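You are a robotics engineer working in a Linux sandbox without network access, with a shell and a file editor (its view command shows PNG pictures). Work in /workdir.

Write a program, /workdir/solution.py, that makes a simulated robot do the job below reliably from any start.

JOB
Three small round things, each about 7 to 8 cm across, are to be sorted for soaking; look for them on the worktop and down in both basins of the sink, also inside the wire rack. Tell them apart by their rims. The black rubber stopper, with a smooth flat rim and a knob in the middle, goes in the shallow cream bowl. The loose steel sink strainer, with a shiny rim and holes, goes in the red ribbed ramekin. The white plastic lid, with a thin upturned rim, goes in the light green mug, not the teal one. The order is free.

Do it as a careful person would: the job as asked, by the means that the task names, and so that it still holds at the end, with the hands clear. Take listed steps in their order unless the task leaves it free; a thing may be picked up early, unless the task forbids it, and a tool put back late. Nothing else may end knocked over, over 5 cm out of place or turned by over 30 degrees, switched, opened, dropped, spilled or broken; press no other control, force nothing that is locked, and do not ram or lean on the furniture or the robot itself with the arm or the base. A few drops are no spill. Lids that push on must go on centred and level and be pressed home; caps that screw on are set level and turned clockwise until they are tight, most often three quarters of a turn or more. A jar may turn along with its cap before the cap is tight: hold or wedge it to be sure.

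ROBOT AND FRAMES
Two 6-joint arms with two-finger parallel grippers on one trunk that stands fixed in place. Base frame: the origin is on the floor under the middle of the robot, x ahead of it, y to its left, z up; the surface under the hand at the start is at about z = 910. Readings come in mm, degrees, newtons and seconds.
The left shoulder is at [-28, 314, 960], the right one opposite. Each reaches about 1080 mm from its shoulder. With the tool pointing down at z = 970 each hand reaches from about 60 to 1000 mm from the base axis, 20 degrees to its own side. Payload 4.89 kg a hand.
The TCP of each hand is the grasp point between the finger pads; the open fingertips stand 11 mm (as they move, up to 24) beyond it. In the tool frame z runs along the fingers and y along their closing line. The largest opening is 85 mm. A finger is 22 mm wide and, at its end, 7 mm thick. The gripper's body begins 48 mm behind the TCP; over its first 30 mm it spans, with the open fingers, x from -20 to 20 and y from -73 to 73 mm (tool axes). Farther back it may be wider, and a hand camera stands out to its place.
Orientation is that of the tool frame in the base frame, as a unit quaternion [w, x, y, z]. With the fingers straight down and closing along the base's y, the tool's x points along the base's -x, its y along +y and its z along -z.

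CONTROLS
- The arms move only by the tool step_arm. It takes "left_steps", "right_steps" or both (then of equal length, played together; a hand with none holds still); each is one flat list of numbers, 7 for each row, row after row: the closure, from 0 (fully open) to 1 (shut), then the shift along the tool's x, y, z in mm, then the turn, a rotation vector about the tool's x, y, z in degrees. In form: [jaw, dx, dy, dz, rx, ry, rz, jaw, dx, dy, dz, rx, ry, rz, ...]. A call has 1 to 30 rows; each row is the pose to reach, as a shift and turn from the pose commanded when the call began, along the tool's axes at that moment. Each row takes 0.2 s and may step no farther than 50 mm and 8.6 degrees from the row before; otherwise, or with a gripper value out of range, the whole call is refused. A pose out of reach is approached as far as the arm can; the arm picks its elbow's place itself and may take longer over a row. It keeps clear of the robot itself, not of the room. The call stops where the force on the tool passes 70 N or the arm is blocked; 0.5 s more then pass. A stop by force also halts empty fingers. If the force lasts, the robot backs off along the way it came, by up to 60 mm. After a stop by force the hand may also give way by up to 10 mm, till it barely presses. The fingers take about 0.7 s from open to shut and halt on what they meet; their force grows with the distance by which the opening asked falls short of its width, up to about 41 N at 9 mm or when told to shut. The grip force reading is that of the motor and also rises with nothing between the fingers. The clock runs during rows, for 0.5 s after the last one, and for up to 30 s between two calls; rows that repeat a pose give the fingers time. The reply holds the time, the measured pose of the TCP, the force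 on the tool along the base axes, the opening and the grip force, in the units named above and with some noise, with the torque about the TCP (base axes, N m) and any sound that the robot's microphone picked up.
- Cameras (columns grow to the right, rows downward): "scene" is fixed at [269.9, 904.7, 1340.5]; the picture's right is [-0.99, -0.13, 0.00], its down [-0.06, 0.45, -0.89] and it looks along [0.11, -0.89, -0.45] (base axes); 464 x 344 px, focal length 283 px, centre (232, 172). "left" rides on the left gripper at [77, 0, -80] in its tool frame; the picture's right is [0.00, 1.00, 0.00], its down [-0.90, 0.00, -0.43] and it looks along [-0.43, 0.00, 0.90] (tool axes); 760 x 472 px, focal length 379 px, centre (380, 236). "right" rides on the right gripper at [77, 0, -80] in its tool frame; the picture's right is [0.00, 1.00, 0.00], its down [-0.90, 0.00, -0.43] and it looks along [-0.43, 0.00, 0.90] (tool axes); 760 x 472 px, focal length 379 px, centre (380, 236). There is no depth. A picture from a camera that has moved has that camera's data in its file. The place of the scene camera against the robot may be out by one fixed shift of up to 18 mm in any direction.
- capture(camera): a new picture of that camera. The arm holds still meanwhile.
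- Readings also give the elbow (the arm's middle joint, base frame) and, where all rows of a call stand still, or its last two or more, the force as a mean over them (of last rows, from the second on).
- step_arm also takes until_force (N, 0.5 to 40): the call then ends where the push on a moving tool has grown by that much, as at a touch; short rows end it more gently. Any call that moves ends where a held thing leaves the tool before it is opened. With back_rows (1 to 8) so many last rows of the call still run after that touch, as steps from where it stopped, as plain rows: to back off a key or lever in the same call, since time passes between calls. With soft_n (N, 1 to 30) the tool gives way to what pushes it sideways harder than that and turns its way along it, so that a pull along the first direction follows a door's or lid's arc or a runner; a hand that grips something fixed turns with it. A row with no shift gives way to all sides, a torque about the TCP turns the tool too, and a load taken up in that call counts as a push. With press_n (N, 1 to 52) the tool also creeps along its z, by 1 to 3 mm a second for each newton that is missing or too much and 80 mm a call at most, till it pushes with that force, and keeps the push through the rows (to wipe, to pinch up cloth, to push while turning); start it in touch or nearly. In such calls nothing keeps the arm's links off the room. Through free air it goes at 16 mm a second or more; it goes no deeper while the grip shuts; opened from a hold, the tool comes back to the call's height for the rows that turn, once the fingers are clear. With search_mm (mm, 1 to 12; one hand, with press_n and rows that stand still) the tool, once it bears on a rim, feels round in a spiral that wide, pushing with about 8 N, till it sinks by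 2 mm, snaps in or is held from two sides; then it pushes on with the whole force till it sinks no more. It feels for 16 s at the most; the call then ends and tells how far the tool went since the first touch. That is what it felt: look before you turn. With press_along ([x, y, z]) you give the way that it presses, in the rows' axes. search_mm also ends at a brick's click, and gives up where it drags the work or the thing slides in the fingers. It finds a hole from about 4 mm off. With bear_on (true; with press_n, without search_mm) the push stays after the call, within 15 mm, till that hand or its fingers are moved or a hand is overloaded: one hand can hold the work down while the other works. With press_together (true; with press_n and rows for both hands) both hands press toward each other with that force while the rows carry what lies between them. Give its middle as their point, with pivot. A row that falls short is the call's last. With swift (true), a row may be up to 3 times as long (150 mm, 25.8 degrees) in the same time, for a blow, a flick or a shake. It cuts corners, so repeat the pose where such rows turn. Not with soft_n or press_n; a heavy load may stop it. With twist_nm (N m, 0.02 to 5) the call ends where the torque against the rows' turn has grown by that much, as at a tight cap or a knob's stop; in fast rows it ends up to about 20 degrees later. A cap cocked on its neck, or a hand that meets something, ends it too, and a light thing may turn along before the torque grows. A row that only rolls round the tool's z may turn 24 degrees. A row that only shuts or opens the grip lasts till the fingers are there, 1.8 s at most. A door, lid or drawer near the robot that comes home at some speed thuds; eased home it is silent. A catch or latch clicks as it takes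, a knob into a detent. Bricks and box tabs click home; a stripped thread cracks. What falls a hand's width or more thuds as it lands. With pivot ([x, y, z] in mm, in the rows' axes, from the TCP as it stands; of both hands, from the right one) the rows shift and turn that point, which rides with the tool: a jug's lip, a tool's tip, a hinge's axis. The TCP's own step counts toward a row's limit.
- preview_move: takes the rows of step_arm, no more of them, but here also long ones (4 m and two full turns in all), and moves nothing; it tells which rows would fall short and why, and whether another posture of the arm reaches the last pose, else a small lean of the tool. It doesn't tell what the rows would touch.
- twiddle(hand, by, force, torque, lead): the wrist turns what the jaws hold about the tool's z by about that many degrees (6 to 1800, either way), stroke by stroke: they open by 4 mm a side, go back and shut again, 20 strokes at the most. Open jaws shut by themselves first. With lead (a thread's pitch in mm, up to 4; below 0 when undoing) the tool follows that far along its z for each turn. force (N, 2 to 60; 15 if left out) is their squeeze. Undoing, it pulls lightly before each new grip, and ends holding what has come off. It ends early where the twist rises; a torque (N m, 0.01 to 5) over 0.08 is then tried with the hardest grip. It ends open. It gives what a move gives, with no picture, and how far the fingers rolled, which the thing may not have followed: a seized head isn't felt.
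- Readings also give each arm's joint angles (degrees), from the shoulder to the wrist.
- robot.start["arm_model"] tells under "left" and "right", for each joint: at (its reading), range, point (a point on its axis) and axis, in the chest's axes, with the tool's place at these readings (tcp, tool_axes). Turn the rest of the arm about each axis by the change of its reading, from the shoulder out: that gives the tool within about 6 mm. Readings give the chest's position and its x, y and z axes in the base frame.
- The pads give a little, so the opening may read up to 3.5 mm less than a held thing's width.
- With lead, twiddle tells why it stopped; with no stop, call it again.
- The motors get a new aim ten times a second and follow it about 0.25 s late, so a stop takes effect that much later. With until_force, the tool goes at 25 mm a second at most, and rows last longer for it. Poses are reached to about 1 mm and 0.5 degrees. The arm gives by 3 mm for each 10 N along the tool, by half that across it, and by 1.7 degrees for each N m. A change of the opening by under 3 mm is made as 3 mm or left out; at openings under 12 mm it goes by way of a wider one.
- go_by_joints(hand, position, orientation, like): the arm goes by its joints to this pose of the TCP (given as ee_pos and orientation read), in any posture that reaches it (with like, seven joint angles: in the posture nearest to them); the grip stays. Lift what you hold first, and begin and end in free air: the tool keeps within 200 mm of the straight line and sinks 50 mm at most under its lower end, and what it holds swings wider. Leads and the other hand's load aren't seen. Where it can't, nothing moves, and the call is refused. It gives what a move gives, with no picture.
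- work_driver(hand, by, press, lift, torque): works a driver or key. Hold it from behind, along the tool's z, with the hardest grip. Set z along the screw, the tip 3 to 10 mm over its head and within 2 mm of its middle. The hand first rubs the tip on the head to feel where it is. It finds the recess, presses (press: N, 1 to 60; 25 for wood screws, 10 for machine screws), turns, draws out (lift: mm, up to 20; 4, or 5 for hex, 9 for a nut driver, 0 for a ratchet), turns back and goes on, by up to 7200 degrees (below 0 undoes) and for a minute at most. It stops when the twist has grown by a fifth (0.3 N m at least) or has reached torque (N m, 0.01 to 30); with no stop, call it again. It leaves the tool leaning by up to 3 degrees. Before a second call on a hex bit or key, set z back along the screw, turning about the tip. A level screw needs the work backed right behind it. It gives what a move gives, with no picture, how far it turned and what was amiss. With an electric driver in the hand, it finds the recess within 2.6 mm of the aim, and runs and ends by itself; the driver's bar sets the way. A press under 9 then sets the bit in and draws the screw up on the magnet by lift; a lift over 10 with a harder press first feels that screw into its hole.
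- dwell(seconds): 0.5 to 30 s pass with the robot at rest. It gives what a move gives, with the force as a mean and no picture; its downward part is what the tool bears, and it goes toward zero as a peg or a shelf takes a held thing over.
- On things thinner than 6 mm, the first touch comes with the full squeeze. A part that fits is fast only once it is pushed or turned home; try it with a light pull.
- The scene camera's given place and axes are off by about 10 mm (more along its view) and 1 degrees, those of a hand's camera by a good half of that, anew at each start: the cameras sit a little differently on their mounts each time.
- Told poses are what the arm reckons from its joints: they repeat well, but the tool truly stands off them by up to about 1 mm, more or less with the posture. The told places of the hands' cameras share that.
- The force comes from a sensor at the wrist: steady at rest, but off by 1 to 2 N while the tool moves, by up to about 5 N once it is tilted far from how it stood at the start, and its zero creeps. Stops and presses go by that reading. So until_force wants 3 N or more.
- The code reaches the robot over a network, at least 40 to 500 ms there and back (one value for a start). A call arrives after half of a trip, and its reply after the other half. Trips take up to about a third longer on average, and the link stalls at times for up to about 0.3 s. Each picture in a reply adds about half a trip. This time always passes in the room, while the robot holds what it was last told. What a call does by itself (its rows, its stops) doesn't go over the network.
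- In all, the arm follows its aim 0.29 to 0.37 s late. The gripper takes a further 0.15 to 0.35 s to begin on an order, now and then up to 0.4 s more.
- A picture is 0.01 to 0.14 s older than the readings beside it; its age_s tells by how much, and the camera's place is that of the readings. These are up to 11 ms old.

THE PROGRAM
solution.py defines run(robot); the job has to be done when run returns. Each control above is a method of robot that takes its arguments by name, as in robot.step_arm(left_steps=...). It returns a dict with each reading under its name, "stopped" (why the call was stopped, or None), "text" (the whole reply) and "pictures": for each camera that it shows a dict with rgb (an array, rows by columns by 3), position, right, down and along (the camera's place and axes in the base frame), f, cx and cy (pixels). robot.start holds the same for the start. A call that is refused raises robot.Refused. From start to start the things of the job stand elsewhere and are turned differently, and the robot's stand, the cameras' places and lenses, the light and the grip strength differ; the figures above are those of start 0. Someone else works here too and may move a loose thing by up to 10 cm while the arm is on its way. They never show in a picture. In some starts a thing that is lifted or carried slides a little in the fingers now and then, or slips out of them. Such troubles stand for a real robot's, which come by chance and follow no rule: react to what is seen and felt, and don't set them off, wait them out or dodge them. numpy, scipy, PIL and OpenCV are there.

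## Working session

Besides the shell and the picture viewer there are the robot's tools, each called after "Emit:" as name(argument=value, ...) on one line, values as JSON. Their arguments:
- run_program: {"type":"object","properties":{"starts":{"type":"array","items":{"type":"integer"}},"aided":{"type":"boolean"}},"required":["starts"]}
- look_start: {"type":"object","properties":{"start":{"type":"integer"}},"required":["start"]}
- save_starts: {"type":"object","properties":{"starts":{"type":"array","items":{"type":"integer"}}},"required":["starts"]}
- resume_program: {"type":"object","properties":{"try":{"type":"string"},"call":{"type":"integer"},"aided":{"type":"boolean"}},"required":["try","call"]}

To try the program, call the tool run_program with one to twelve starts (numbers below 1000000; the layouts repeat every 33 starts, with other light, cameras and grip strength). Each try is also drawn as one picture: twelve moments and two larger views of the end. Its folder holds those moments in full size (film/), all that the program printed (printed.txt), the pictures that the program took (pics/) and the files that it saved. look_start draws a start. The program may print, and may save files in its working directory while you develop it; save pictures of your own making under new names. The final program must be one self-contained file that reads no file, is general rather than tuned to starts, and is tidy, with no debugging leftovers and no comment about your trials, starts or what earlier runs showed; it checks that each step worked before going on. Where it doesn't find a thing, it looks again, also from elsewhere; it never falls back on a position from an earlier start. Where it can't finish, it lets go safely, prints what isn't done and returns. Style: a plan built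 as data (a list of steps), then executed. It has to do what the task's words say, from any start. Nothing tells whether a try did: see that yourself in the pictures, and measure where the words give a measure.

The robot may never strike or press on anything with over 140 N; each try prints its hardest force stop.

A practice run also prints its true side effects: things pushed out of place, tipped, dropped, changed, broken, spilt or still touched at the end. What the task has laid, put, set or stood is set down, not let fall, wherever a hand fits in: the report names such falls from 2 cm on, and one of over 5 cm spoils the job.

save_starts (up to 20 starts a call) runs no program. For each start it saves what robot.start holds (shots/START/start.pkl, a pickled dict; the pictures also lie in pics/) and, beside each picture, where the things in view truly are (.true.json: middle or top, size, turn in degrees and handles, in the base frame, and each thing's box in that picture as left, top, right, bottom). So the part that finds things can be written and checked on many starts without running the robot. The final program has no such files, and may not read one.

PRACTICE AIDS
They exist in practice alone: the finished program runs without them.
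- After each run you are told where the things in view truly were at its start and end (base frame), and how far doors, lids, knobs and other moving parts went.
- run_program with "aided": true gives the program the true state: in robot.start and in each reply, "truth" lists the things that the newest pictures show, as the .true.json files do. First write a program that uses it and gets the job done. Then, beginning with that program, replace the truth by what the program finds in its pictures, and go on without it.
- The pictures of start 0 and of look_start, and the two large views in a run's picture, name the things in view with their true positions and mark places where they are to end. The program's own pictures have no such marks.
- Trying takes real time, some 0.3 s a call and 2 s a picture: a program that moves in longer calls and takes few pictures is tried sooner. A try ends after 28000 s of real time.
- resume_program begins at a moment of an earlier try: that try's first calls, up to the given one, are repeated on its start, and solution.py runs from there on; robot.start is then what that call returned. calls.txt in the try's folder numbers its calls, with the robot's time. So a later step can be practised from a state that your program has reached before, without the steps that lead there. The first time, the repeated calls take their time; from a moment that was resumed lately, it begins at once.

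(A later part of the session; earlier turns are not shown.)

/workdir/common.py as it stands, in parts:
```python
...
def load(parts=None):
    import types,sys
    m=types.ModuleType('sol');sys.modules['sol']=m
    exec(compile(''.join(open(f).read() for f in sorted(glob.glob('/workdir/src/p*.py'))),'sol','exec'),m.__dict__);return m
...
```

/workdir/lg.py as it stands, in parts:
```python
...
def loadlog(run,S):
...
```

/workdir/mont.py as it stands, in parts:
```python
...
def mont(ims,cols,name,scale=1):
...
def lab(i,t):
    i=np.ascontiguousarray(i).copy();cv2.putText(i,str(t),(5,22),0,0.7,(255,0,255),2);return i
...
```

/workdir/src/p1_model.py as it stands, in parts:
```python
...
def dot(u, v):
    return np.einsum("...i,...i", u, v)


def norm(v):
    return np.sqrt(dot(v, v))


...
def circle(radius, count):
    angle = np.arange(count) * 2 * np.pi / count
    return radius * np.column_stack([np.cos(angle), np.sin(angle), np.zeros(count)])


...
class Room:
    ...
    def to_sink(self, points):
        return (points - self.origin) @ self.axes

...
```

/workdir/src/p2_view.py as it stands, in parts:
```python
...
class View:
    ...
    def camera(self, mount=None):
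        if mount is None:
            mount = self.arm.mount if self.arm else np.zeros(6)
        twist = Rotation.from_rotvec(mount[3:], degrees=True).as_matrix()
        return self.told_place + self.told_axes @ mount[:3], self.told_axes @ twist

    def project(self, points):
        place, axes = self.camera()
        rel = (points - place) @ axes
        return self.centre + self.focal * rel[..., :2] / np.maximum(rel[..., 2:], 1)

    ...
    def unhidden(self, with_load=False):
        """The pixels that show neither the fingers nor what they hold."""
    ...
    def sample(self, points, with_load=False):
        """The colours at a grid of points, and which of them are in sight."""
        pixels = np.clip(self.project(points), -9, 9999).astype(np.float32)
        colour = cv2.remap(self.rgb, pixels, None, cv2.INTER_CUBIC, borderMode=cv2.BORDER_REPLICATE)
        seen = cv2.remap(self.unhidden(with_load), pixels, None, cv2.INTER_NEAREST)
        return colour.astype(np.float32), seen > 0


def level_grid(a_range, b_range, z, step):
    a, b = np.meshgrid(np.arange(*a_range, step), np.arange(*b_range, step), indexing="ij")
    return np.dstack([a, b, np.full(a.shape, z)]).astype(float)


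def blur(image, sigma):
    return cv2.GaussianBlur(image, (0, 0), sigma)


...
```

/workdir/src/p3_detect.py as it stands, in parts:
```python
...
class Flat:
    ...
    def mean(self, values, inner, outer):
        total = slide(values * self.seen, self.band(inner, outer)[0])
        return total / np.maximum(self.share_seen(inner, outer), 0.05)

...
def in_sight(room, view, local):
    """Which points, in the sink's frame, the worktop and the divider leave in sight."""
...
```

```bash
cd /workdir && cat src/p4_grip.py src/p5_body.py
```

```text
# ---------------------------------------------------------------- choosing how to reach

@dataclass
class Reach:
    """A tool pose at a thing or a dish, and the straight way out from it."""
    cost: float
    tcp: np.ndarray
    axes: np.ndarray
    way_out: np.ndarray


def orientations(side_lean, step=15):
    angles = np.array(list(itertools.product(range(0, 360, step), range(-45, 46, 5),
                                             range(-side_lean, side_lean + 1, 5))), float)
    return tool_axes(angles)


def lean_of(axes):
    return np.degrees(np.arccos(np.clip(-axes[..., 2, 2], -1, 1)))


def tips_drop(axes, gap):
    """How far the fingertips' lowest corner lies below their middle."""
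    return 11 * abs(axes[..., 2, 0]) + (gap / 2 + 7.5) * abs(axes[..., 2, 1])


def grip_tcp(thing, foot, axes):
    """The TCP that has the pads on the thing, with the fingertips just clear of what is below."""
    rise = thing.grip_z - thing.tips_z - tips_drop(axes, thing.opening)
    slope = axes[..., 2, 0]
    across = np.sign(slope) * (np.clip(rise / np.maximum(abs(slope), 1e-6), -11, 11) - 11) / 2
    along = finger_reach(thing.width) + (rise - across * slope) / axes[..., 2, 2]
    return foot + thing.grip_z * UP - across[..., None] * axes[..., 0] - along[..., None] * axes[..., 2]


def release_tcp(hold, seat, axes, narrow):
    """The TCP that has the held thing on its seat, or the fingertips just over a narrow mouth."""
    thing, upright = hold.thing, axes @ hold.axes[:, 2]
    tcp = seat + thing.height / 2 * (UP - upright) - axes @ hold.foot
    if narrow:
        tips = finger_reach(thing.width) * -axes[..., 2, 2] + tips_drop(axes, thing.width)
        tcp[..., 2] = seat[2] + tips + 2
    return tcp


def reach_costs(arm, room, tcp, axes, way_out, gap, hold=None):
    """A cost for each pose with its way out: upright and roomy is best; inf if it can't be."""
    shares = np.array([0, 0.15, 0.3, 0.5, 0.75, 1])
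    way = tcp[:, None] + shares[:, None] * way_out[:, None]
    postures, allowed = arm.solve(way, np.repeat(axes[:, None], len(shares), 1))
    costs = np.full(len(tcp), np.inf)
    usable = np.flatnonzero(allowed.all(1) & (np.ptp(postures[..., 5], axis=1) < 1))
    usable = usable[arm.clearance(postures[usable, 0], room, gap) > -3]
    for part in np.array_split(usable, len(usable) // 100 + 1) if len(usable) else []:
        free = arm.clearance(postures[part].reshape(-1, 6), room, gap).reshape(len(part), -1)
        outer = arm.clearance(postures[part, -1], room, gap, hold)
        least, pose = free.min(1), np.degrees(postures[part, 0])
        cost = (lean_of(axes[part]) + 5 * np.maximum(12 - least, 0) + np.maximum(25 - outer, 0)
                + 0.04 * abs(pose[:, 5]) + 0.5 * np.maximum(25 - (pose[:, 2] - pose[:, 1]), 0))
        costs[part] = np.where((least > -3) & (outer > 3), cost, np.inf)
    return costs


def grip_options(arm, room, thing, foot, axes):
    tcp = grip_tcp(thing, foot, axes)
    way_out = -axes[..., 2] * (90 if foot[2] > WORKTOP - 20 else 140)
    return reach_costs(arm, room, tcp, axes, way_out, thing.opening), tcp, way_out


def release_costs(arm, room, thing, seat, narrow, axes):
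    """For each way to grip, the cost of the best release at the seat that it allows."""
    tcp = grip_tcp(thing, seat, axes)
    costs = reach_costs(arm, room, tcp + 2 * narrow * UP, axes, 90 * UP + 0 * tcp, thing.opening)
    usable = np.isfinite(costs)
    if not usable.any():
        return costs
    off_level = np.degrees(np.arccos(np.clip(axes[:, 2] @ axes[usable, 2].T, -1, 1)))
    return np.where(off_level <= thing.slack, costs[usable] + 0.8 * off_level, np.inf).min(1)


def plan_grip(arm, room, thing, foot, seat, narrow, keep=None):
    """The best grip that also lets the thing be put on the seat; keep is a favoured one."""
    axes = orientations(thing.side_lean)
    costs, tcp, way_out = grip_options(arm, room, thing, foot, axes)
    if np.isfinite(costs).any():
        costs = costs + release_costs(arm, room, thing, seat, narrow, axes)
    favour = 0 if keep is None else 8 * np.all(abs(axes - keep) < 1e-6, (1, 2))
    best = np.argmin(costs - favour)
    return Reach(costs[best], tcp[best], axes[best], way_out[best])


def plan_release(arm, room, seat, narrow):
    """The best pose in which to let go of the held thing."""
    hold = arm.hold
    axes = np.concatenate([orientations(hold.thing.side_lean), arm.axes[None]])
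    off_level = np.degrees(np.arccos(np.clip(axes[:, 2] @ hold.axes[:, 2], -1, 1)))
    axes, off_level = (values[off_level <= hold.thing.slack] for values in (axes, off_level))
    tcp = release_tcp(hold, seat, axes, narrow)
    costs = reach_costs(arm, room, tcp, axes, 90 * UP + 0 * tcp, hold.thing.opening, hold)
    spin = np.degrees(abs(arm.solve(tcp, axes)[0][:, 5] - arm.posture[5]))
    costs = costs + 1.5 * off_level + 0.08 * spin
    best = np.argmin(costs)
    if costs[best] == np.inf:
        raise NoWay(f"the {arm.name} hand cannot put the {hold.thing.name} there")
    return Reach(costs[best], tcp[best], axes[best], 90 * UP)


def look_postures(arm, room, target, distance, slant, spin):
    """Postures that show the target above the fingers, best first.

    The view should run along slant (sink frame, per mm of descent), the hand be spun by spin.
    """
    angles = itertools.product(range(0, 360, 15), range(-40, 41, 8), range(-24, 25, 8))
    axes = np.repeat(tool_axes(list(angles)), 3, 0)
    farther = np.tile([0, 0.2, 0.45], len(axes) // 3)
    ray = axes @ [-0.27, 0, 0.963]
    eye = target - ray * (distance * (1 + farther))[:, None]
    postures, allowed = arm.solve(eye - axes @ [77, 0, -80], axes)
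    wanted = room.axes @ [slant[0], slant[1], -1]
    costs = np.degrees(np.arccos(np.clip(ray @ wanted / norm(wanted), -1, 1)))
    costs += 40 * farther + 0.15 * lean_of(axes)
    if spin is None:
        costs += 0.04 * np.degrees(abs(postures[:, 5] - arm.posture[5]) + abs(postures[:, 5]))
    else:
        costs += 0.4 * abs(np.degrees(postures[:, 5]) - spin)
    shares = np.linspace(0, 0.75, 12)[:, None]
    sight = room.furniture_distance(eye[:, None] + shares * (target - eye)[:, None])
    allowed &= np.all(sight > 40 * shares[:, 0], 1)
    order = [i for i in np.argsort(costs) if allowed[i]]
    for first in range(0, len(order), 100):
        some = postures[order[first:first + 100]]
        yield from some[arm.clearance(some, room, arm.gap, arm.hold) > room.margin + 10]


# ---------------------------------------------------------------- moving and looking

class Body:
    """Moves the arms, works the fingers and takes pictures."""
    ROW_MM, ROW_DEGREES, CALL_ROWS = 35.0, 5.5, 28

    def __init__(self, robot):
        self.robot = robot
        self.arms = {name: Arm(name, robot.start) for name in ("right", "left")}
        self.room = Room(list(self.arms.values()))

    def play(self, arm, poses, **options):
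        """Go through tool poses, one a row; tell why the arm was stopped, if it was."""
        for first in range(0, len(poses), self.CALL_ROWS):
            part, rows = poses[first:first + self.CALL_ROWS], []
            for tcp, axes in part + part[-1:] * 2:
                turn = Rotation.from_matrix(arm.axes.T @ axes).as_rotvec(degrees=True)
                rows += [arm.closure, *((tcp - arm.tcp) @ arm.axes), *turn]
            reply = self.robot.step_arm(**{arm.name + "_steps": list(map(float, rows))}, **options)
            arm.read(reply)
            if arm.hold and (arm.gap < arm.hold.thing.squeeze + 3 or "left the tool" in str(reply["stopped"])):
                thing, foot = arm.hold.thing, arm.tcp + arm.axes @ arm.hold.foot
                arm.hold = None
                raise Lost(thing, foot, "slipped out of the fingers")
            if reply["stopped"]:
                return reply["stopped"]
        return None

    def go_straight(self, arm, tcp, axes=None, row_mm=ROW_MM, **options):
        turn = np.zeros(3) if axes is None else Rotation.from_matrix(arm.axes.T @ axes).as_rotvec()
        count = int(max(norm(tcp - arm.tcp) / row_mm, np.degrees(norm(turn)) / self.ROW_DEGREES)) + 1
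        poses = [(arm.tcp + t * (tcp - arm.tcp), arm.axes @ Rotation.from_rotvec(t * turn).as_matrix())
                 for t in np.arange(1, count + 1) / count]
        return self.play(arm, poses, **options)

    def feel_towards(self, arm, tcp, axes=None, force=5.0):
        """Go slowly to a place or to the first touch; True if it touched."""
        return bool(self.go_straight(arm, tcp, axes, 5.0, until_force=force))

    def go_round(self, arm, goal):
        """Go to a posture by a free way."""
        start = arm.posture
        poses = [arm.chain(start)[1:]]
        for via in find_route(arm, goal, self.room):
            _, tcp, axes = arm.chain(np.linspace(start, via, 40))
            turns = Rotation.from_matrix(np.swapaxes(axes[:-1], 1, 2) @ axes[1:]).magnitude()
            rows = 39 * max(norm(np.diff(tcp, axis=0)).max() / self.ROW_MM,
                            np.degrees(turns.max()) / self.ROW_DEGREES)
            poses += zip(*arm.chain(np.linspace(start, via, int(np.ceil(rows)) + 1)[1:])[1:])
            start = via
        stopped = self.play(arm, poses)
        if stopped:
            reached = int(np.argmin([norm(tcp - arm.tcp) for tcp, _ in poses]))
            self.go_straight(arm, *poses[max(reached - 2, 0)])
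            raise Blocked(f"the {arm.name} arm met something: {stopped}")
        if norm(arm.tcp - poses[-1][0]) > 10:
            raise NoWay(f"the {arm.name} arm fell short")

    def go_to(self, arm, tcp, axes):
        self.go_round(arm, arm.solve(tcp, axes)[0])

    def set_gap(self, arm, gap):
        arm.closure = float(np.clip(1 - gap / 85, 0, 1))
        arm.read(self.robot.step_arm(**{arm.name + "_steps": [arm.closure, 0, 0, 0, 0, 0, 0] * 3}))

    def park(self, arm):
        """Fold an arm up at its own side, high over everything."""
        rests = np.radians([[arm.side * bearing, -28, 55, 90, 0, 0] for bearing in range(50, -21, -10)])
        rest = rests[np.argmax(arm.clearance(rests, self.room, arm.gap) > self.room.margin + 10)]
        if norm((arm.posture - rest) * Arm.TRAVEL) > 30:
            self.go_round(arm, rest)

    def make_way_for(self, arm):
        for other in self.arms.values():
            if other is not arm:
                self.park(other)

    def look(self, arm):
        return View(self.robot.capture(camera=arm.name)["pictures"][arm.name], arm)

    def look_at(self, arm, target, distance, slant=(0, 0), spin=None):
        """A view of a place, as nearly in the way asked for as the arm can get."""
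        postures = look_postures(arm, self.room, target, distance, slant, spin)
        for posture in itertools.islice(postures, 0, 12, 3):
            try:
                self.go_round(arm, posture)
            except NoWay:
                continue
            return self.look(arm)
        raise NoWay(f"the {arm.name} camera cannot get a view of that place")
```

```bash
cd /workdir && cat src/p6_job.py dev/wrap.py
```

```text
# ---------------------------------------------------------------- the job

class Sorter(Body):
    """Carries out the steps of the plan."""

    def __init__(self, robot):
        super().__init__(robot)
        self.survey_views = []
        self.last_seen = {}     # thing or dish -> where it was before it went missing
        self.sorted = {}        # thing -> the dish in which it has been seen

    # -- getting to know the room

    def find_sink(self):
        """Place the sink roughly from the first pictures."""
        pictures = self.robot.start["pictures"]
        self.room.set_sink(spot_sink([View(pictures[name], self.arms.get(name)) for name in pictures]))

    def take_views(self, arm, sights):
        for target, distance, slant, spin in sights:
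            try:
                yield self.look_at(arm, self.room.to_base(target), distance, slant, spin)
            except NoWay as trouble:
                print(trouble)

    def calibrate(self, hand, sights):
        """Find how a hand's camera sits on its mount, then place the sink exactly."""
        arm, views = self.arms[hand], []
        self.make_way_for(arm)
        for view in self.take_views(arm, sights):
            views.append(view)
            if len(views) >= 4 and fit_mount(arm, views, self.room):
                break
        else:
            print(f"the {hand} camera's views do not agree well")
        self.survey_views += views

    def place_sink(self):
        self.room.set_sink(fit_sink(self.survey_views, self.room.sink))
        self.room.margin = Room.MARGIN

    def survey(self, hand, sights):
        arm = self.arms[hand]
        self.make_way_for(arm)
        self.survey_views += self.take_views(arm, sights)

    def map_room(self, items):
        """Note where the survey shows the things and dishes, and what else fills the rack."""
        for item in items:
            self.spot(item, self.survey_views)
        in_rack = [foot for foot in self.room.places.values() if foot[2] == RACK_FLOOR]
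        self.room.rack_load = carve_rack(self.survey_views, self.room, in_rack)

    def spot(self, item, views, near=None, within=0):
        """Note the item's place if one of the views shows it."""
        score, foot = max((detect(item, view, self.room, near, within) for view in views),
                          key=lambda found: found[0], default=(0, None))
        if score >= SIGNS[item].least:
            self.room.places[item] = foot
        return score >= SIGNS[item].least

    def arms_by_nearness(self, point):
        return sorted(self.arms.values(), key=lambda arm: norm(arm.base - point))

    def search(self, item):
        """Look for a thing or dish: round where it last was, then everywhere."""
        sights = list(SEARCH_SIGHTS)
        if item in self.last_seen:
            a, b, _ = self.room.to_sink(self.last_seen[item])
            below = (a, b, self.room.zone_floor(self.last_seen[item]))
            sights.sort(key=lambda sight: norm(np.subtract(sight[0], below)))
            sights = [(below, 380, (0, 0), None), (below, 330, (0.2, -0.3), None)] + sights
        for rank, sight in itertools.product((0, 1), sights):
            if isinstance(item, Dish) and sight[0][2] < WORKTOP:
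                continue
            arm = self.arms_by_nearness(self.room.to_base(sight[0]))[rank]
            self.make_way_for(arm)
            if self.spot(item, self.take_views(arm, [sight])):
                return
        raise Hopeless(f"the {item.name} is nowhere to be seen")

    def look_again(self, arm, item, within=125):
        """Measure an item's place anew from where the hand is; tell how far off it was."""
        before = self.room.places[item]
        if not self.spot(item, [self.look(arm)], before, within):
            raise Lost(item, before, "is not where it was")
        return norm(self.room.places[item] - before)

    # -- choosing the way

    def seat_in(self, dish):
        return self.room.places[dish] + dish.seat_z * UP

    def bare_spots(self, thing):
        """Free places on the worktop, the roomiest first."""
        local = level_grid((WORKTOP_FRONT + 60, 340), (-1050, 600), WORKTOP, 30).reshape(-1, 3)
        spots = self.room.to_base(local)
        space = np.minimum(worktop_inset(local), 130)
        for item, foot in self.room.places.items():
            if item is not thing:
                space = np.minimum(space, norm(spots - foot) - item.radius - item.handle - 25)
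        for i in np.argsort(0.05 * norm(spots - self.room.places[thing]) - space):
            if space[i] > thing.radius + 15 and is_bare(spots[i], self.survey_views):
                yield spots[i]

    def choose_leg(self, thing, dish):
        """The arm that takes the thing next, and a spot to leave it on if the dish is too far."""
        room, foot, seat = self.room.without(thing, arms=True), self.room.places[thing], self.seat_in(dish)

        def best_arm(start, end, narrow):
            costs = [plan_grip(arm, room, thing, start, end, narrow).cost for arm in self.arms.values()]
            return min(costs), list(self.arms.values())[int(np.argmin(costs))]

        cost, arm = best_arm(foot, seat, dish.narrow)
        legs, tried = [(cost, arm, None)], []
        for spot in self.bare_spots(thing):
            if len(tried) > 20 or min(leg[0] for leg in legs) < 70 + 8 * len(tried):
                break
            if all(norm(spot - other) > 80 for other in tried + [foot]):
                tried.append(spot)
                first, arm = best_arm(foot, spot, False)
                if first < np.inf:
                    legs.append((max(first, best_arm(spot, seat, dish.narrow)[0]) + 30, arm, spot))
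        cost, arm, spot = min(legs, key=lambda leg: leg[0])
        if cost == np.inf:
            raise Lost(thing, foot, "cannot be reached where it seems to be")
        return arm, spot

    # -- handling

    def take(self, arm, thing, seat, narrow):
        """Grip and lift a thing in a way that lets it be put on the seat."""
        self.set_gap(arm, thing.opening)
        room, axes, shift = self.room.without(thing), None, np.inf
        for _ in range(6):
            reach = plan_grip(arm, room, thing, self.room.places[thing], seat, narrow, axes)
            if reach.cost == np.inf:
                raise Trouble(f"the {arm.name} hand cannot get at the {thing.name}")
            if shift < 3 and np.allclose(axes, reach.axes):
                break
            axes = reach.axes
            self.go_to(arm, reach.tcp + reach.way_out, axes)
            shift = self.look_again(arm, thing)
        else:
            raise Trouble(f"the {thing.name} shows at a new place each time")
        self.feel_towards(arm, reach.tcp, axes)
        if norm(reach.tcp - arm.tcp) < 5:
            self.set_gap(arm, thing.squeeze)
            if thing.squeeze + 3 < arm.gap < thing.width + 6:
                middle = (self.room.places.pop(thing) + thing.grip_z * UP - arm.tcp) @ arm.axes
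                arm.hold = Hold(thing, middle * [1, 0, 1] - thing.grip_z * arm.axes[2], arm.axes.T)
        if not arm.hold:
            self.set_gap(arm, thing.opening)
        stopped = self.go_straight(arm, reach.tcp + reach.way_out, None, 12.0)
        if not arm.hold:
            raise Trouble(f"the fingers missed the {thing.name}")
        if stopped:
            raise Trouble(f"the {thing.name} is caught ({stopped})")

    def let_go(self, arm, reach, narrow=False):
        """Lower the held thing to the touch and open the fingers, if the touch comes where it should."""
        thing = arm.hold.thing
        touched = self.feel_towards(arm, reach.tcp - 14 * UP, reach.axes, 3.5)
        if touched and arm.tcp[2] < reach.tcp[2] + 8:
            if narrow:
                self.go_straight(arm, np.maximum(arm.tcp + UP, reach.tcp * UP + arm.tcp * (1 - UP)))
            arm.hold = None
            self.set_gap(arm, thing.opening)
        self.go_straight(arm, reach.tcp + reach.way_out, None, 15.0)
        return arm.hold is None

    def put_down(self, arm, spot):
        thing = arm.hold.thing
        reach = plan_release(arm, self.room, spot, False)
        self.go_to(arm, reach.tcp + reach.way_out, reach.axes)
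        if not self.let_go(arm, reach):
            raise NoWay(f"something is in the way of the {thing.name}")
        self.room.places[thing] = spot

    def put_in(self, arm, dish):
        """Look at the dish past the held thing until its place is sure, then put the thing in."""
        thing, shift = arm.hold.thing, np.inf
        for _ in range(8):
            reach = plan_release(arm, self.room, self.seat_in(dish), dish.narrow)
            if shift < 3:
                self.go_to(arm, reach.tcp + reach.way_out, reach.axes)
                if self.let_go(arm, reach, dish.narrow):
                    self.last_seen[thing] = self.room.places[dish]
                    return
            self.go_to(arm, reach.tcp + reach.way_out - 40 * reach.axes[:, 0], reach.axes)
            shift = self.look_again(arm, dish)
        raise Trouble(f"the {thing.name} does not settle in the {dish.name}")

    def free_hand(self, arm):
        """Set whatever the hand holds down on the worktop."""
        thing = arm.hold.thing
        self.room.places[thing] = arm.tcp
        spots = list(itertools.islice(self.bare_spots(thing), 60))[::4]
        del self.room.places[thing]
        for spot in spots:
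            try:
                return self.put_down(arm, spot)
            except NoWay:
                continue
        raise Trouble(f"there is no place for the {thing.name}")

    def lies_in(self, thing, dish):
        """Look into the dish, from other sides too if need be."""
        for slant in ((0, 0), (0.15, 0.15), (0.15, -0.15)):
            arm = self.arms_by_nearness(self.room.places[dish])[0]
            self.make_way_for(arm)
            view = self.look_at(arm, self.room.places[dish] + dish.height * UP, 270, slant)
            if not self.spot(dish, [view], self.room.places[dish], 125):
                raise Lost(dish, self.room.places[dish], "is not where it was")
            if shows_inside(thing, dish, view, self.room):
                return True
        return False

    def sort(self, thing, dish):
        """Bring a thing into its dish, and see that it lies there."""
        for _ in range(ATTEMPTS):
            try:
                if self.advance(thing, dish):
                    self.sorted[thing] = dish
                    return
            except Lost as lost:
                print(lost)
                self.room.places.pop(lost.item, None)
                self.last_seen[lost.item] = lost.place
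            except Hopeless:
                raise
            except Trouble as trouble:
                print(trouble)
        raise Hopeless(f"the {thing.name} would not go in")

    def advance(self, thing, dish):
        """Take the thing one leg further from whatever state it is in; True once it is in."""
        for arm in self.arms.values():
            if arm.hold:
                self.free_hand(arm)
        if dish not in self.room.places:
            self.search(dish)
        if thing not in self.room.places:
            if self.lies_in(thing, dish):
                return True
            self.search(thing)
        arm, spot = self.choose_leg(thing, dish)
        self.make_way_for(arm)
        if spot is None:
            self.take(arm, thing, self.seat_in(dish), dish.narrow)
            self.put_in(arm, dish)
        else:
            self.take(arm, thing, spot, False)
            self.put_down(arm, spot)
        return False

    def review(self):
        """Look into every dish once more, and put right what is no longer so."""
        for thing, dish in list(self.sorted.items()):
            del self.sorted[thing]
            self.sort(thing, dish)

    def clear_hands(self):
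        for arm in self.arms.values():
            if arm.hold:
                self.free_hand(arm)
            self.park(arm)


def run(robot):
    sorter = Sorter(robot)
    for step, arguments in PLAN:
        try:
            getattr(sorter, step)(**arguments)
        except (Trouble, robot.Refused) as trouble:
            print(f"{step}: {trouble}")
    for step, arguments in PLAN:
        if step == "sort":
            done = "is in" if arguments["thing"] in sorter.sorted else "is NOT in"
            print(f"the {arguments['thing'].name} {done} the {arguments['dish'].name}")


# ================================================================ practice wrapper
import pickle as _pickle, time as _time
_run = run
_NAMES = {"sink stopper": "sink stopper", "sink strainer": "sink strainer", "plastic lid": "plastic lid", "cream bowl": "cream bowl", "red ramekin": "ramekin", "light green mug": "green mug"}
_T, _LOG, _S = {}, [], {}


def _foot(item):
    t = _T.get(_NAMES[item.name])
    if t is None:
        return None
    p = np.array(list(t["centre"][:2]) + [t["foot_top_z"][0]], float)
    if item is MUG:
        a = np.radians(t["yaw"]); p[:2] -= 18.5 * np.array([np.cos(a), np.sin(a)])
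    return p


class _Robot:
    def __init__(s, r):
        s.r, s.start, s.Refused, s.n, s.last = r, r.start, r.Refused, 0, r.start
        for t in r.start.get("truth") or []:
            _T[t["name"]] = t

    def __getattr__(s, name):
        def call(**k):
            r = getattr(s.r, name)(**k); s.n += 1; s.last = {**s.last, **r}
            for t in r.get("truth") or []:
                _T[t["name"]] = t
            if r.get("stopped") and "as much as was asked" not in r["stopped"]:
                print("   call", s.n, "STOPPED", r["stopped"], r["left_finger_gap"], r["right_finger_gap"])
            return r
        return call


def run(robot):
    global detect, shows_inside
    np.set_printoptions(precision=1, suppress=True, linewidth=200)
    rb = _Robot(robot)
    look = Body.look

    def logged(self, arm):
        import inspect
        v = look(self, arm); _S["b"] = self
        st = [f for f in inspect.stack(0)[1:7]]
        _LOG.append(dict(pic=rb.last["pictures"][arm.name], hand=arm.name, tcp=arm.tcp, axes=arm.axes, gap=arm.gap, call=rb.n,
                         hold=arm.hold and (arm.hold.thing.name, arm.hold.foot, arm.hold.axes), truth=rb.last.get("truth"),
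                         stack=[f.function for f in st], places={i.name: p for i, p in self.room.places.items()}))
        v.index = len(_LOG) - 1
        if arm.hold and rb.last.get("truth"):
            t = _T[_NAMES[arm.hold.thing.name]]; h = arm.hold
            mid = arm.tcp + arm.axes @ (h.foot + h.axes[:, 2] * h.thing.height / 2)
            print("      in hand off", (np.array(t["centre"]) - mid) @ arm.axes, "tilt", t.get("tilt"), "model", round(float(np.degrees(np.arccos(min(1, arm.axes[2] @ h.axes[:, 2])))), 1))
        return v
    Body.look = logged
    real = detect

    def det(item, view, room, near=None, within=0):
        if USE_TRUTH:
            p = _foot(item)
            if p is None:
                return 0, None
            p[2] = room.zone_floor(p)
            return 1, p
        sc, p = real(item, view, room, near, within)
        if near is not None or sc >= SIGNS[item].least:
            t = _foot(item)
            print(f"      pic {view.index} {item.name} {sc:.2f}", p, "" if t is None or p is None else f"err {p - t}")
        return sc, p
    detect = det
    inside = shows_inside

    def ins(thing, dish, view, room):
        t = _foot(thing) is not None and norm((_foot(thing) - _foot(dish))[:2]) < dish.radius - 10
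        if USE_TRUTH:
            return t
        r = inside(thing, dish, view, room)
        print("      inside", thing.name, r, "truth", t)
        return r
    shows_inside = ins
    for name in ("calibrate", "place_sink", "survey", "map_room", "search", "choose_leg", "take", "let_go", "put_in", "put_down", "lies_in", "feel_towards", "set_gap", "clear_hands"):
        def wrap(name=name, f=getattr(Sorter, name)):
            def g(self, *a, **k):
                t, r = _time.process_time(), "raised"
                try:
                    r = f(self, *a, **k)
                    return r
                finally:
                    arm = a[0] if a and isinstance(a[0], Arm) else None
                    x = ""
                    if arm: x = f"{arm.name} tcp {arm.tcp} lean {lean_of(arm.axes):.0f} gap {arm.gap} F {rb.last[arm.name + '_wrist_force']}"
                    if name == "feel_towards": x += f" aim {a[1]}"
                    if name == "calibrate": x = self.arms[k["hand"]].mount
                    if name == "place_sink": x = self.room.sink * [1, 1, 57.3]
                    if name == "choose_leg" and r != "raised": r = (r[0].name, r[1])
                    print(f"[{rb.n} t{rb.last['time']:.0f} cpu{_time.process_time() - t:.0f}] {name}", [i.name for i in a if isinstance(i, (Thing, Dish))], x, "" if r is None else f"-> {r}")
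            return g
        setattr(Sorter, name, wrap())
    try:
        _run(rb)
    finally:
        b = _S.get("b") or Body(robot)
        for e in _LOG:
            e["pic"] = dict(e["pic"], rgb=cv2.imencode(".png", e["pic"]["rgb"])[1])
        _pickle.dump(dict(log=_LOG, mount={h: a.mount for h, a in b.arms.items()}, sink=b.room.sink, rack=None if b.room.rack_load is None else b.room.rack_load.astype(np.float16),
                          start={k: v for k, v in robot.start.items() if k != "pictures"}), open("log.pkl", "wb"))
```

```bash
cd /workdir && cat common.py lg.py ev.py ends.py mont.py; ls runs; ls shots | head -50
```

```text
import json,pickle,glob,numpy as np
def load(parts=None):
    import types,sys
    m=types.ModuleType('sol');sys.modules['sol']=m
    exec(compile(''.join(open(f).read() for f in sorted(glob.glob('/workdir/src/p*.py'))),'sol','exec'),m.__dict__);return m
def truth(s):
    s%=33;T={}
    for c in ('scene','left','right'):
        for t in json.load(open(f'/workdir/shots/{s}/pics/000_{c}.true.json'))['things']:T[t['name']]=t
    a=np.radians(T["sink strainer"]["yaw"]+90);R=np.array([[np.cos(a),-np.sin(a)],[np.sin(a),np.cos(a)]])
    o=np.array(T['sink strainer']['centre'][:2])-R@[265,-290];return T,np.array([*o,a])
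def feet(T):
    F={}
    for n,k in(('sink stopper',)*2,('sink strainer',)*2,('plastic lid',)*2,('cream bowl',)*2,('red ramekin','ramekin'),('light green mug','green mug')):
        if k not in T:continue
        t=T[k];p=np.array(t['centre'][:2]+[t['foot_top_z'][0]])
        if k=='green mug':a=np.radians(t['yaw']);p[:2]-=18.5*np.array([np.cos(a),np.sin(a)])
        F[n]=p
    return F
from common import *
import cv2
from mont import *
def loadlog(run,S):
    D=pickle.load(open(sorted(glob.glob(f'/workdir/runs/{run}/log.pkl')or glob.glob(f'/workdir/runs/{run}*/log.pkl'))[0],'rb'))
    A={h:S.Arm(h,D['start']) for h in('left','right')};room=S.Room(list(A.values()));room.set_sink(D['sink']);room.margin=30
    if D['rack'] is not None:room.rack_load=D['rack'].astype(np.float32)
    IT={i.name:i for i in S.SIGNS};V=[]
    for i,e in enumerate(D['log']):
        a=A[e['hand']];a.mount=D['mount'][e['hand']];a.tcp,a.axes,a.gap=e['tcp'],e['axes'],e['gap']
        a.hold=e['hold'] and S.Hold(IT[e['hold'][0]],*e['hold'][1:])
        v=S.View(dict(e['pic'],rgb=cv2.imdecode(e['pic']['rgb'],1)),a);v.e=e;v.index=i;v.T={t['name']:t for t in e['truth'] or []};v.F=feet(v.T);V.append(v)
    return V,room,A,D
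if __name__=='__main__':
    import sys
    S=load();V,room,A,D=loadlog(sys.argv[1],S)
    idx=eval('np.r_['+sys.argv[2]+']') if len(sys.argv)>2 else range(len(V))
    idx=[i for i in idx if i<len(V)]
    n=len(idx);cols=6 if n>20 else 4 if n>6 else 3 if n>4 else 2
    mont([lab(V[i].rgb,f"{i} {[s for s in V[i].e['stack'] if s not in('look_at','g','take_views','<genexpr>','spot','look_again')][0]}") for i in idx],cols,'v/a.png',min(1,1750/760/cols))
# detector scores on logged views: true hit and best false hit per view
from lg import *
import sys,time,os
from multiprocessing import Pool
S=load();cv2.setNumThreads(1)
def one(a):
    r,names=a;V,room,A,D=loadlog(r,S);out=[]
    for v in V:
        if not v.T:continue
        for it in S.SIGNS:
            if not any(n in it.name for n in names):continue
            t=v.F.get(it.name);held=v.hold and v.hold.thing is it
            if held:continue
            indish=t is not None and isinstance(it,S.Thing) and t[2]>913
            ts,te,fs,fp=0,None,0,None
            for floor,rg in S.ZONES.items():
                if isinstance(it,S.Dish) and floor<910:continue
                rg=S.visible_part(v,room,floor,*rg)
                if rg is None:continue
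                fit,loc=S.score_map(it,v,room,floor,*rg);fit*=(S.worktop_inset(loc)>0)==(floor==910);P=room.to_base(loc)
                d=S.norm(P[...,:2]-t[:2]) if t is not None else fit*0+999
                if (d<12).any() and abs(t[2]-floor)<10 and (fit*(d<12)).max()>ts:
                    f=fit*(d<12);ts=f.max();te=(room.to_base(loc[0,0]+np.append(S.peak(f),0))-t)[:2]
                f=fit*(d>(40 if indish else 12))
                if f.max()>fs:fs=f.max();fp=P[np.unravel_index(f.argmax(),f.shape)]
            vis=0
            if t is not None and not indish:
                ring=t+S.circle(it.radius,24)+[0,0,S.SIGNS[it].rise];vis=(v.sample(ring[None])[1]&S.in_sight(room,v,room.to_sink(ring[None]))).mean()
            out.append(dict(run=r,i=v.index,item=it.name,ts=float(ts),te=te,fs=float(fs),fp=fp,fl=None if fp is None else room.to_sink(fp),vis=vis,t=t,dist=None if t is None else S.norm(t-v.camera()[0]),kind=[s for s in v.e['stack'] if s not in('look_at','g','take_views','<genexpr>','spot','look_again')][0]))
    return out
if __name__=='__main__':
    names=sys.argv[1].split(',');runs=[x.split('/')[1] for p in (sys.argv[2:] or ['009','0[1-9]']) for x in sorted(glob.glob(f'runs/{p}*/log.pkl'))]
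    t=time.time();R=sum(Pool(2).map(one,[(r,names) for r in runs],1),[]);pickle.dump(R,open('ev.pkl','wb'));print('time',round(time.time()-t))
    for it in S.SIGNS:
        X=[x for x in R if x['item']==it.name]
        if not X:continue
        print('==',it.name)
        for lbl,G in(('near',[x for x in X if x['vis']>.9 and x['dist']<330]),('far',[x for x in X if x['vis']>.9 and x['dist']>=330]),('part',[x for x in X if .55<x['vis']<=.9])):
            if not G:continue
            E=[S.norm(x['te']) for x in G if x['te'] is not None and x['ts']>.2] or [0]
            print(' ',lbl,len(G),'score pct',np.percentile([x['ts'] for x in G],[0,10,50,90]).round(2),'err',np.percentile(E,[50,90,100]).round(1),'low',[(x['run'][:3]+x['run'][9:],x['i'],round(x['ts'],2)) for x in sorted(G,key=lambda x:x['ts'])[:4]])
        best={r:max([x['ts'] for x in X if x['run']==r and x['kind'] in('calibrate','survey')] or [0]) for r in runs};print('  survey best',np.sort(list(best.values())).round(2)[:12])
        print('  false',[(x['run'][:3]+x['run'][9:],x['i'],round(x['fs'],2),x['fl'].astype(int).tolist()) for x in sorted(X,key=lambda x:-x['fs'])[:8] if x['fs']>0])
from lg import *
import sys,os
S=load();ims=[]
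for r in sorted(sum([glob.glob(f'runs/{a}*') for a in sys.argv[1:]],[])):
    r=os.path.basename(r);V,room,A,D=loadlog(r+'/',S) if 0 else loadlog(r,S)
    W=[v for v in V if 'lies_in' in v.e['stack']]
    for it in (S.MUG,S.BOWL,S.RAMEKIN):
        c=[v for v in W if it.name in v.e['places'] and S.norm(v.project(v.e['places'][it.name]+[0,0,it.height])-[380,170])<45]
        if not c:ims.append(np.zeros((280,280,3),np.uint8));continue
        v=c[-1];R=140 if it is S.BOWL else 85
        u,w=v.project(v.e['places'][it.name]+[0,0,it.height]).astype(int);im=np.pad(v.rgb,((R,R),(R,R),(0,0)))[w:w+2*R,u:u+2*R]
        ims.append(lab(cv2.resize((255*(im/255.)**(1/1.3)).astype(np.uint8),(280,280),interpolation=cv2.INTER_CUBIC),r[9:]))
    T={}
    for v in V:T.update(v.T)
    print(r,[(k,T[k]['centre'],T[k]['tilt'],T[k]['foot_top_z']) for k in('plastic lid','sink strainer','sink stopper') if k in T])
mont(ims,6,'v/b.png')
import pickle,sys,cv2,numpy as np
def mont(ims,cols,name,scale=1):
    ims=[cv2.resize(i,None,fx=scale,fy=scale,interpolation=cv2.INTER_AREA if scale<1 else cv2.INTER_CUBIC) for i in ims]
    h=max(i.shape[0] for i in ims);w=max(i.shape[1] for i in ims)
    rows=(len(ims)+cols-1)//cols
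    M=np.zeros((rows*h,cols*w,3),np.uint8)
    for k,i in enumerate(ims):
        if i.ndim==2: i=np.dstack([i]*3)
        M[k//cols*h:k//cols*h+i.shape[0],k%cols*w:k%cols*w+i.shape[1]]=i
    cv2.imwrite(name,M[...,::-1])
def lab(i,t):
    i=np.ascontiguousarray(i).copy();cv2.putText(i,str(t),(5,22),0,0.7,(255,0,255),2);return i
if __name__=='__main__':
    for a in range(0,33,3):
        ims=[]
        for s in range(a,a+3):
            d=pickle.load(open(f'shots/{s}/start.pkl','rb'))
            ims+= [lab(d['pictures'][c]['rgb'],s) for c in('right','left')]
        mont(ims,2,f'v/m{a}.png')
    for a in (0,12,24):
        mont([lab(pickle.load(open(f'shots/{s}/start.pkl','rb'))['pictures']['scene']['rgb'],s) for s in range(a,a+12)],4,f'v/s{a}.png')
003_start13
004_start0
005_start0
006_start0
007_start0
008_start0
009_start0
010_start13
010_start14
010_start29
010_start3
0
1
10
11
12
13
14
15
16
17
18
19
2
20
21
22
23
24
25
26
27
28
29
3
30
31
32
33
34
35
36
37
38
39
4
5
6
7
8
9
```

```bash
cd /workdir && cat > crops.py <<'E'
# flat crops round the true place of an item
from lg import *
import sys
S=load()
name=sys.argv[1];rise=float(sys.argv[2]);maxd=float(sys.argv[3]);runs=[x.split('/')[1] for p in (sys.argv[4:] or ['009','0[1-9]']) for x in sorted(glob.glob(f'runs/{p}*/log.pkl'))]
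it=[i for i in S.SIGNS if name in i.name][0];ims=[]
R=int(it.radius)+20
for r in runs:
    V,room,A,D=loadlog(r,S)
    for v in V:
        t=v.F.get(it.name)
        if t is None or (v.hold and v.hold.thing is it):continue
        d=S.norm(t-v.camera()[0])
        if d>maxd:continue
        g=S.level_grid((-R,R),(-R,R),rise,.5)@room.axes.T+t
        c,seen=v.sample(g);seen&=S.in_sight(room,v,room.to_sink(g))
        if seen[S.norm(g-t-[0,0,rise])<it.radius].mean()<.6:continue
        c=(255*(c/max(np.percentile(c[seen],99),60)).clip(0,1)**.7).astype(np.uint8);c[~seen]//=3
        c=cv2.resize(c,(200,200),interpolation=cv2.INTER_AREA)
        cv2.putText(c,f'{r[9:]}:{v.index} d{d:.0f} z{t[2]:.0f}',(2,12),0,.42,(255,0,255),1);ims.append(c)
print(len(ims));k=max(1,int(np.ceil(len(ims)/45)));mont(ims[::k],9,'v/a.png')
E
python3 crops.py strainer 22 700
```

```text
53
```

View /workdir/v/a.png

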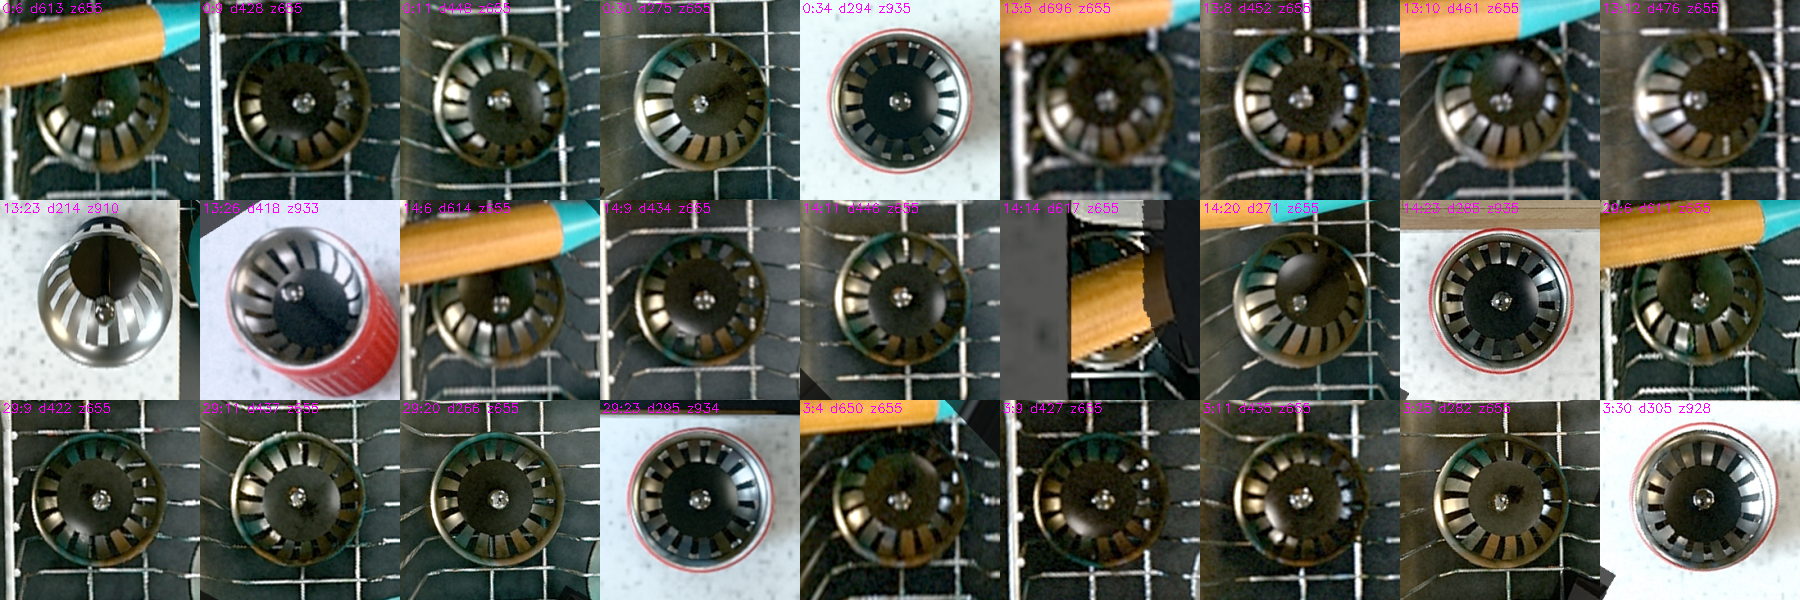

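```bash
cd /workdir && cat > rz.py <<'E'
# for each item: how edge-like each circle (r,z) is, over all near views
from lg import *
import sys
S=load()
runs=[x.split('/')[1] for p in (sys.argv[1:] or ['009','0[1-9]']) for x in sorted(glob.glob(f'runs/{p}*/log.pkl'))]
L=[loadlog(r,S) for r in runs];ims=[]
for it in S.SIGNS:
    rs=np.arange(2,it.radius+8,.5);zs=np.arange(-4,it.height+8,1.);M=np.zeros((len(zs),len(rs)));W=M+1e-9;n=0
    for V,room,A,D in L:
        for v in V:
            t=v.F.get(it.name)
            if t is None or (v.hold and v.hold.thing is it) or S.norm(t-v.camera()[0])>(470 if it is not S.LID else 400):continue
            if isinstance(it,S.Thing) and t[2]>913:continue
            n+=1;lv=S.blur(np.log(v.rgb.astype(np.float32)+8),.7);gy,gx=np.gradient(lv,axis=(0,1));E=(S.dot(gx,gx)-S.dot(gy,gy)+2j*S.dot(gx,gy))/3
            E=E/(abs(E)+(.02 if it is S.LID else .06)**2);E=np.dstack([E.real,E.imag]).astype(np.float32);mask=v.unhidden()
            for k,z in enumerate(zs):
                P=t+[0,0,z]+rs[:,None,None]*S.circle(1,90);px=v.project(P);tg=np.roll(px,1,1)-np.roll(px,-1,1);nn=(tg[...,1]-1j*tg[...,0]);nn=(nn/abs(nn))**2
                px=px.astype(np.float32);e=cv2.remap(E,px,None,1);s=cv2.remap(mask,px,None,0)*S.in_sight(room,v,room.to_sink(P))
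                M[k]+=((e[...,0]*nn.real+e[...,1]*nn.imag)*s).sum(1);W[k]+=s.sum(1)
    M/=W;mx=(S.ndimage.maximum_filter(M,(7,7))==M)&(abs(M)>.12)
    print(it.name,n,[(rs[j],zs[i],round(M[i,j],2)) for i,j in zip(*np.nonzero(mx))], 'min',[(rs[j],zs[i],round(M[i,j],2)) for i,j in [np.unravel_index(M.argmin(),M.shape)]])
    im=cv2.applyColorMap(((M[::-1]+.5)/1.3*255).clip(0,255).astype(np.uint8),cv2.COLORMAP_TURBO)[...,::-1];k=min(5,560/len(rs),230/len(zs));ims.append(lab(cv2.resize(im,None,fx=k,fy=2*k,interpolation=0),it.name))
mont(ims,3,'v/a.png')
E
python3 rz.py | sed 's/np.float64//g'
```

```text
plastic lid 26 [((31.0), (7.0), (0.66))] min [((4.5), (4.0), (-0.02))]
sink stopper 25 [((41.0), (6.0), (0.75)), ((36.0), (7.0), (0.58)), ((22.0), (9.0), (0.42)), ((30.0), (23.0), (0.26)), ((19.0), (24.0), (0.45))] min [((2.0), (23.0), (-0.03))]
sink strainer 39 [((10.0), (-1.0), (0.13)), ((19.5), (-1.0), (0.14)), ((23.5), (7.0), (0.28)), ((40.0), (23.0), (0.7)), ((6.5), (26.0), (0.48)), ((14.0), (28.0), (0.12))] min [((28.0), (8.0), (-0.21))]
cream bowl 86 [((21.0), (0.0), (0.15)), ((37.5), (0.0), (0.16)), ((42.0), (0.0), (0.25)), ((41.0), (9.0), (0.26)), ((36.0), (10.0), (0.16)), ((19.5), (11.0), (0.16)), ((18.5), (28.0), (0.15)), ((34.0), (29.0), (0.16)), ((37.5), (36.0), (0.22)), ((17.5), (39.0), (0.13)), ((89.0), (40.0), (0.44)), ((32.5), (42.0), (0.16)), ((17.0), (46.0), (0.13)), ((36.0), (48.0), (0.22)), ((31.5), (49.0), (0.16))] min [((9.0), (30.0), (-0.02))]
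red ramekin 60 [((43.0), (0.0), (0.5)), ((51.0), (0.0), (0.38)), ((8.5), (3.0), (0.18)), ((7.0), (15.0), (0.18)), ((25.5), (16.0), (0.18)), ((25.5), (21.0), (0.18)), ((7.0), (30.0), (0.16)), ((24.5), (30.0), (0.16)), ((6.5), (39.0), (0.2)), ((43.0), (46.0), (0.74)), ((6.5), (53.0), (0.19))] min [((2.5), (4.0), (-0.09))]
light green mug 55 [((47.5), (0.0), (0.27)), ((31.5), (1.0), (0.39)), ((37.5), (3.0), (0.52)), ((30.0), (7.0), (0.39)), ((46.0), (17.0), (0.29)), ((45.0), (21.0), (0.29)), ((28.5), (22.0), (0.35)), ((36.5), (25.0), (0.44)), ((28.5), (31.0), (0.33)), ((35.0), (39.0), (0.46)), ((34.5), (44.0), (0.46)), ((33.0), (60.0), (0.45)), ((25.5), (62.0), (0.32)), ((39.5), (63.0), (0.46)), ((32.5), (66.0), (0.46)), ((32.0), (72.0), (0.46)), ((24.5), (73.0), (0.32)), ((37.5), (81.0), (0.51)), ((23.5), (87.0), (0.32)), ((41.5), (89.0), (0.7)), ((29.5), (92.0), (0.42)), ((23.0), (94.0), (0.31))] min [((13.5), (55.0), (-0.03))]
```

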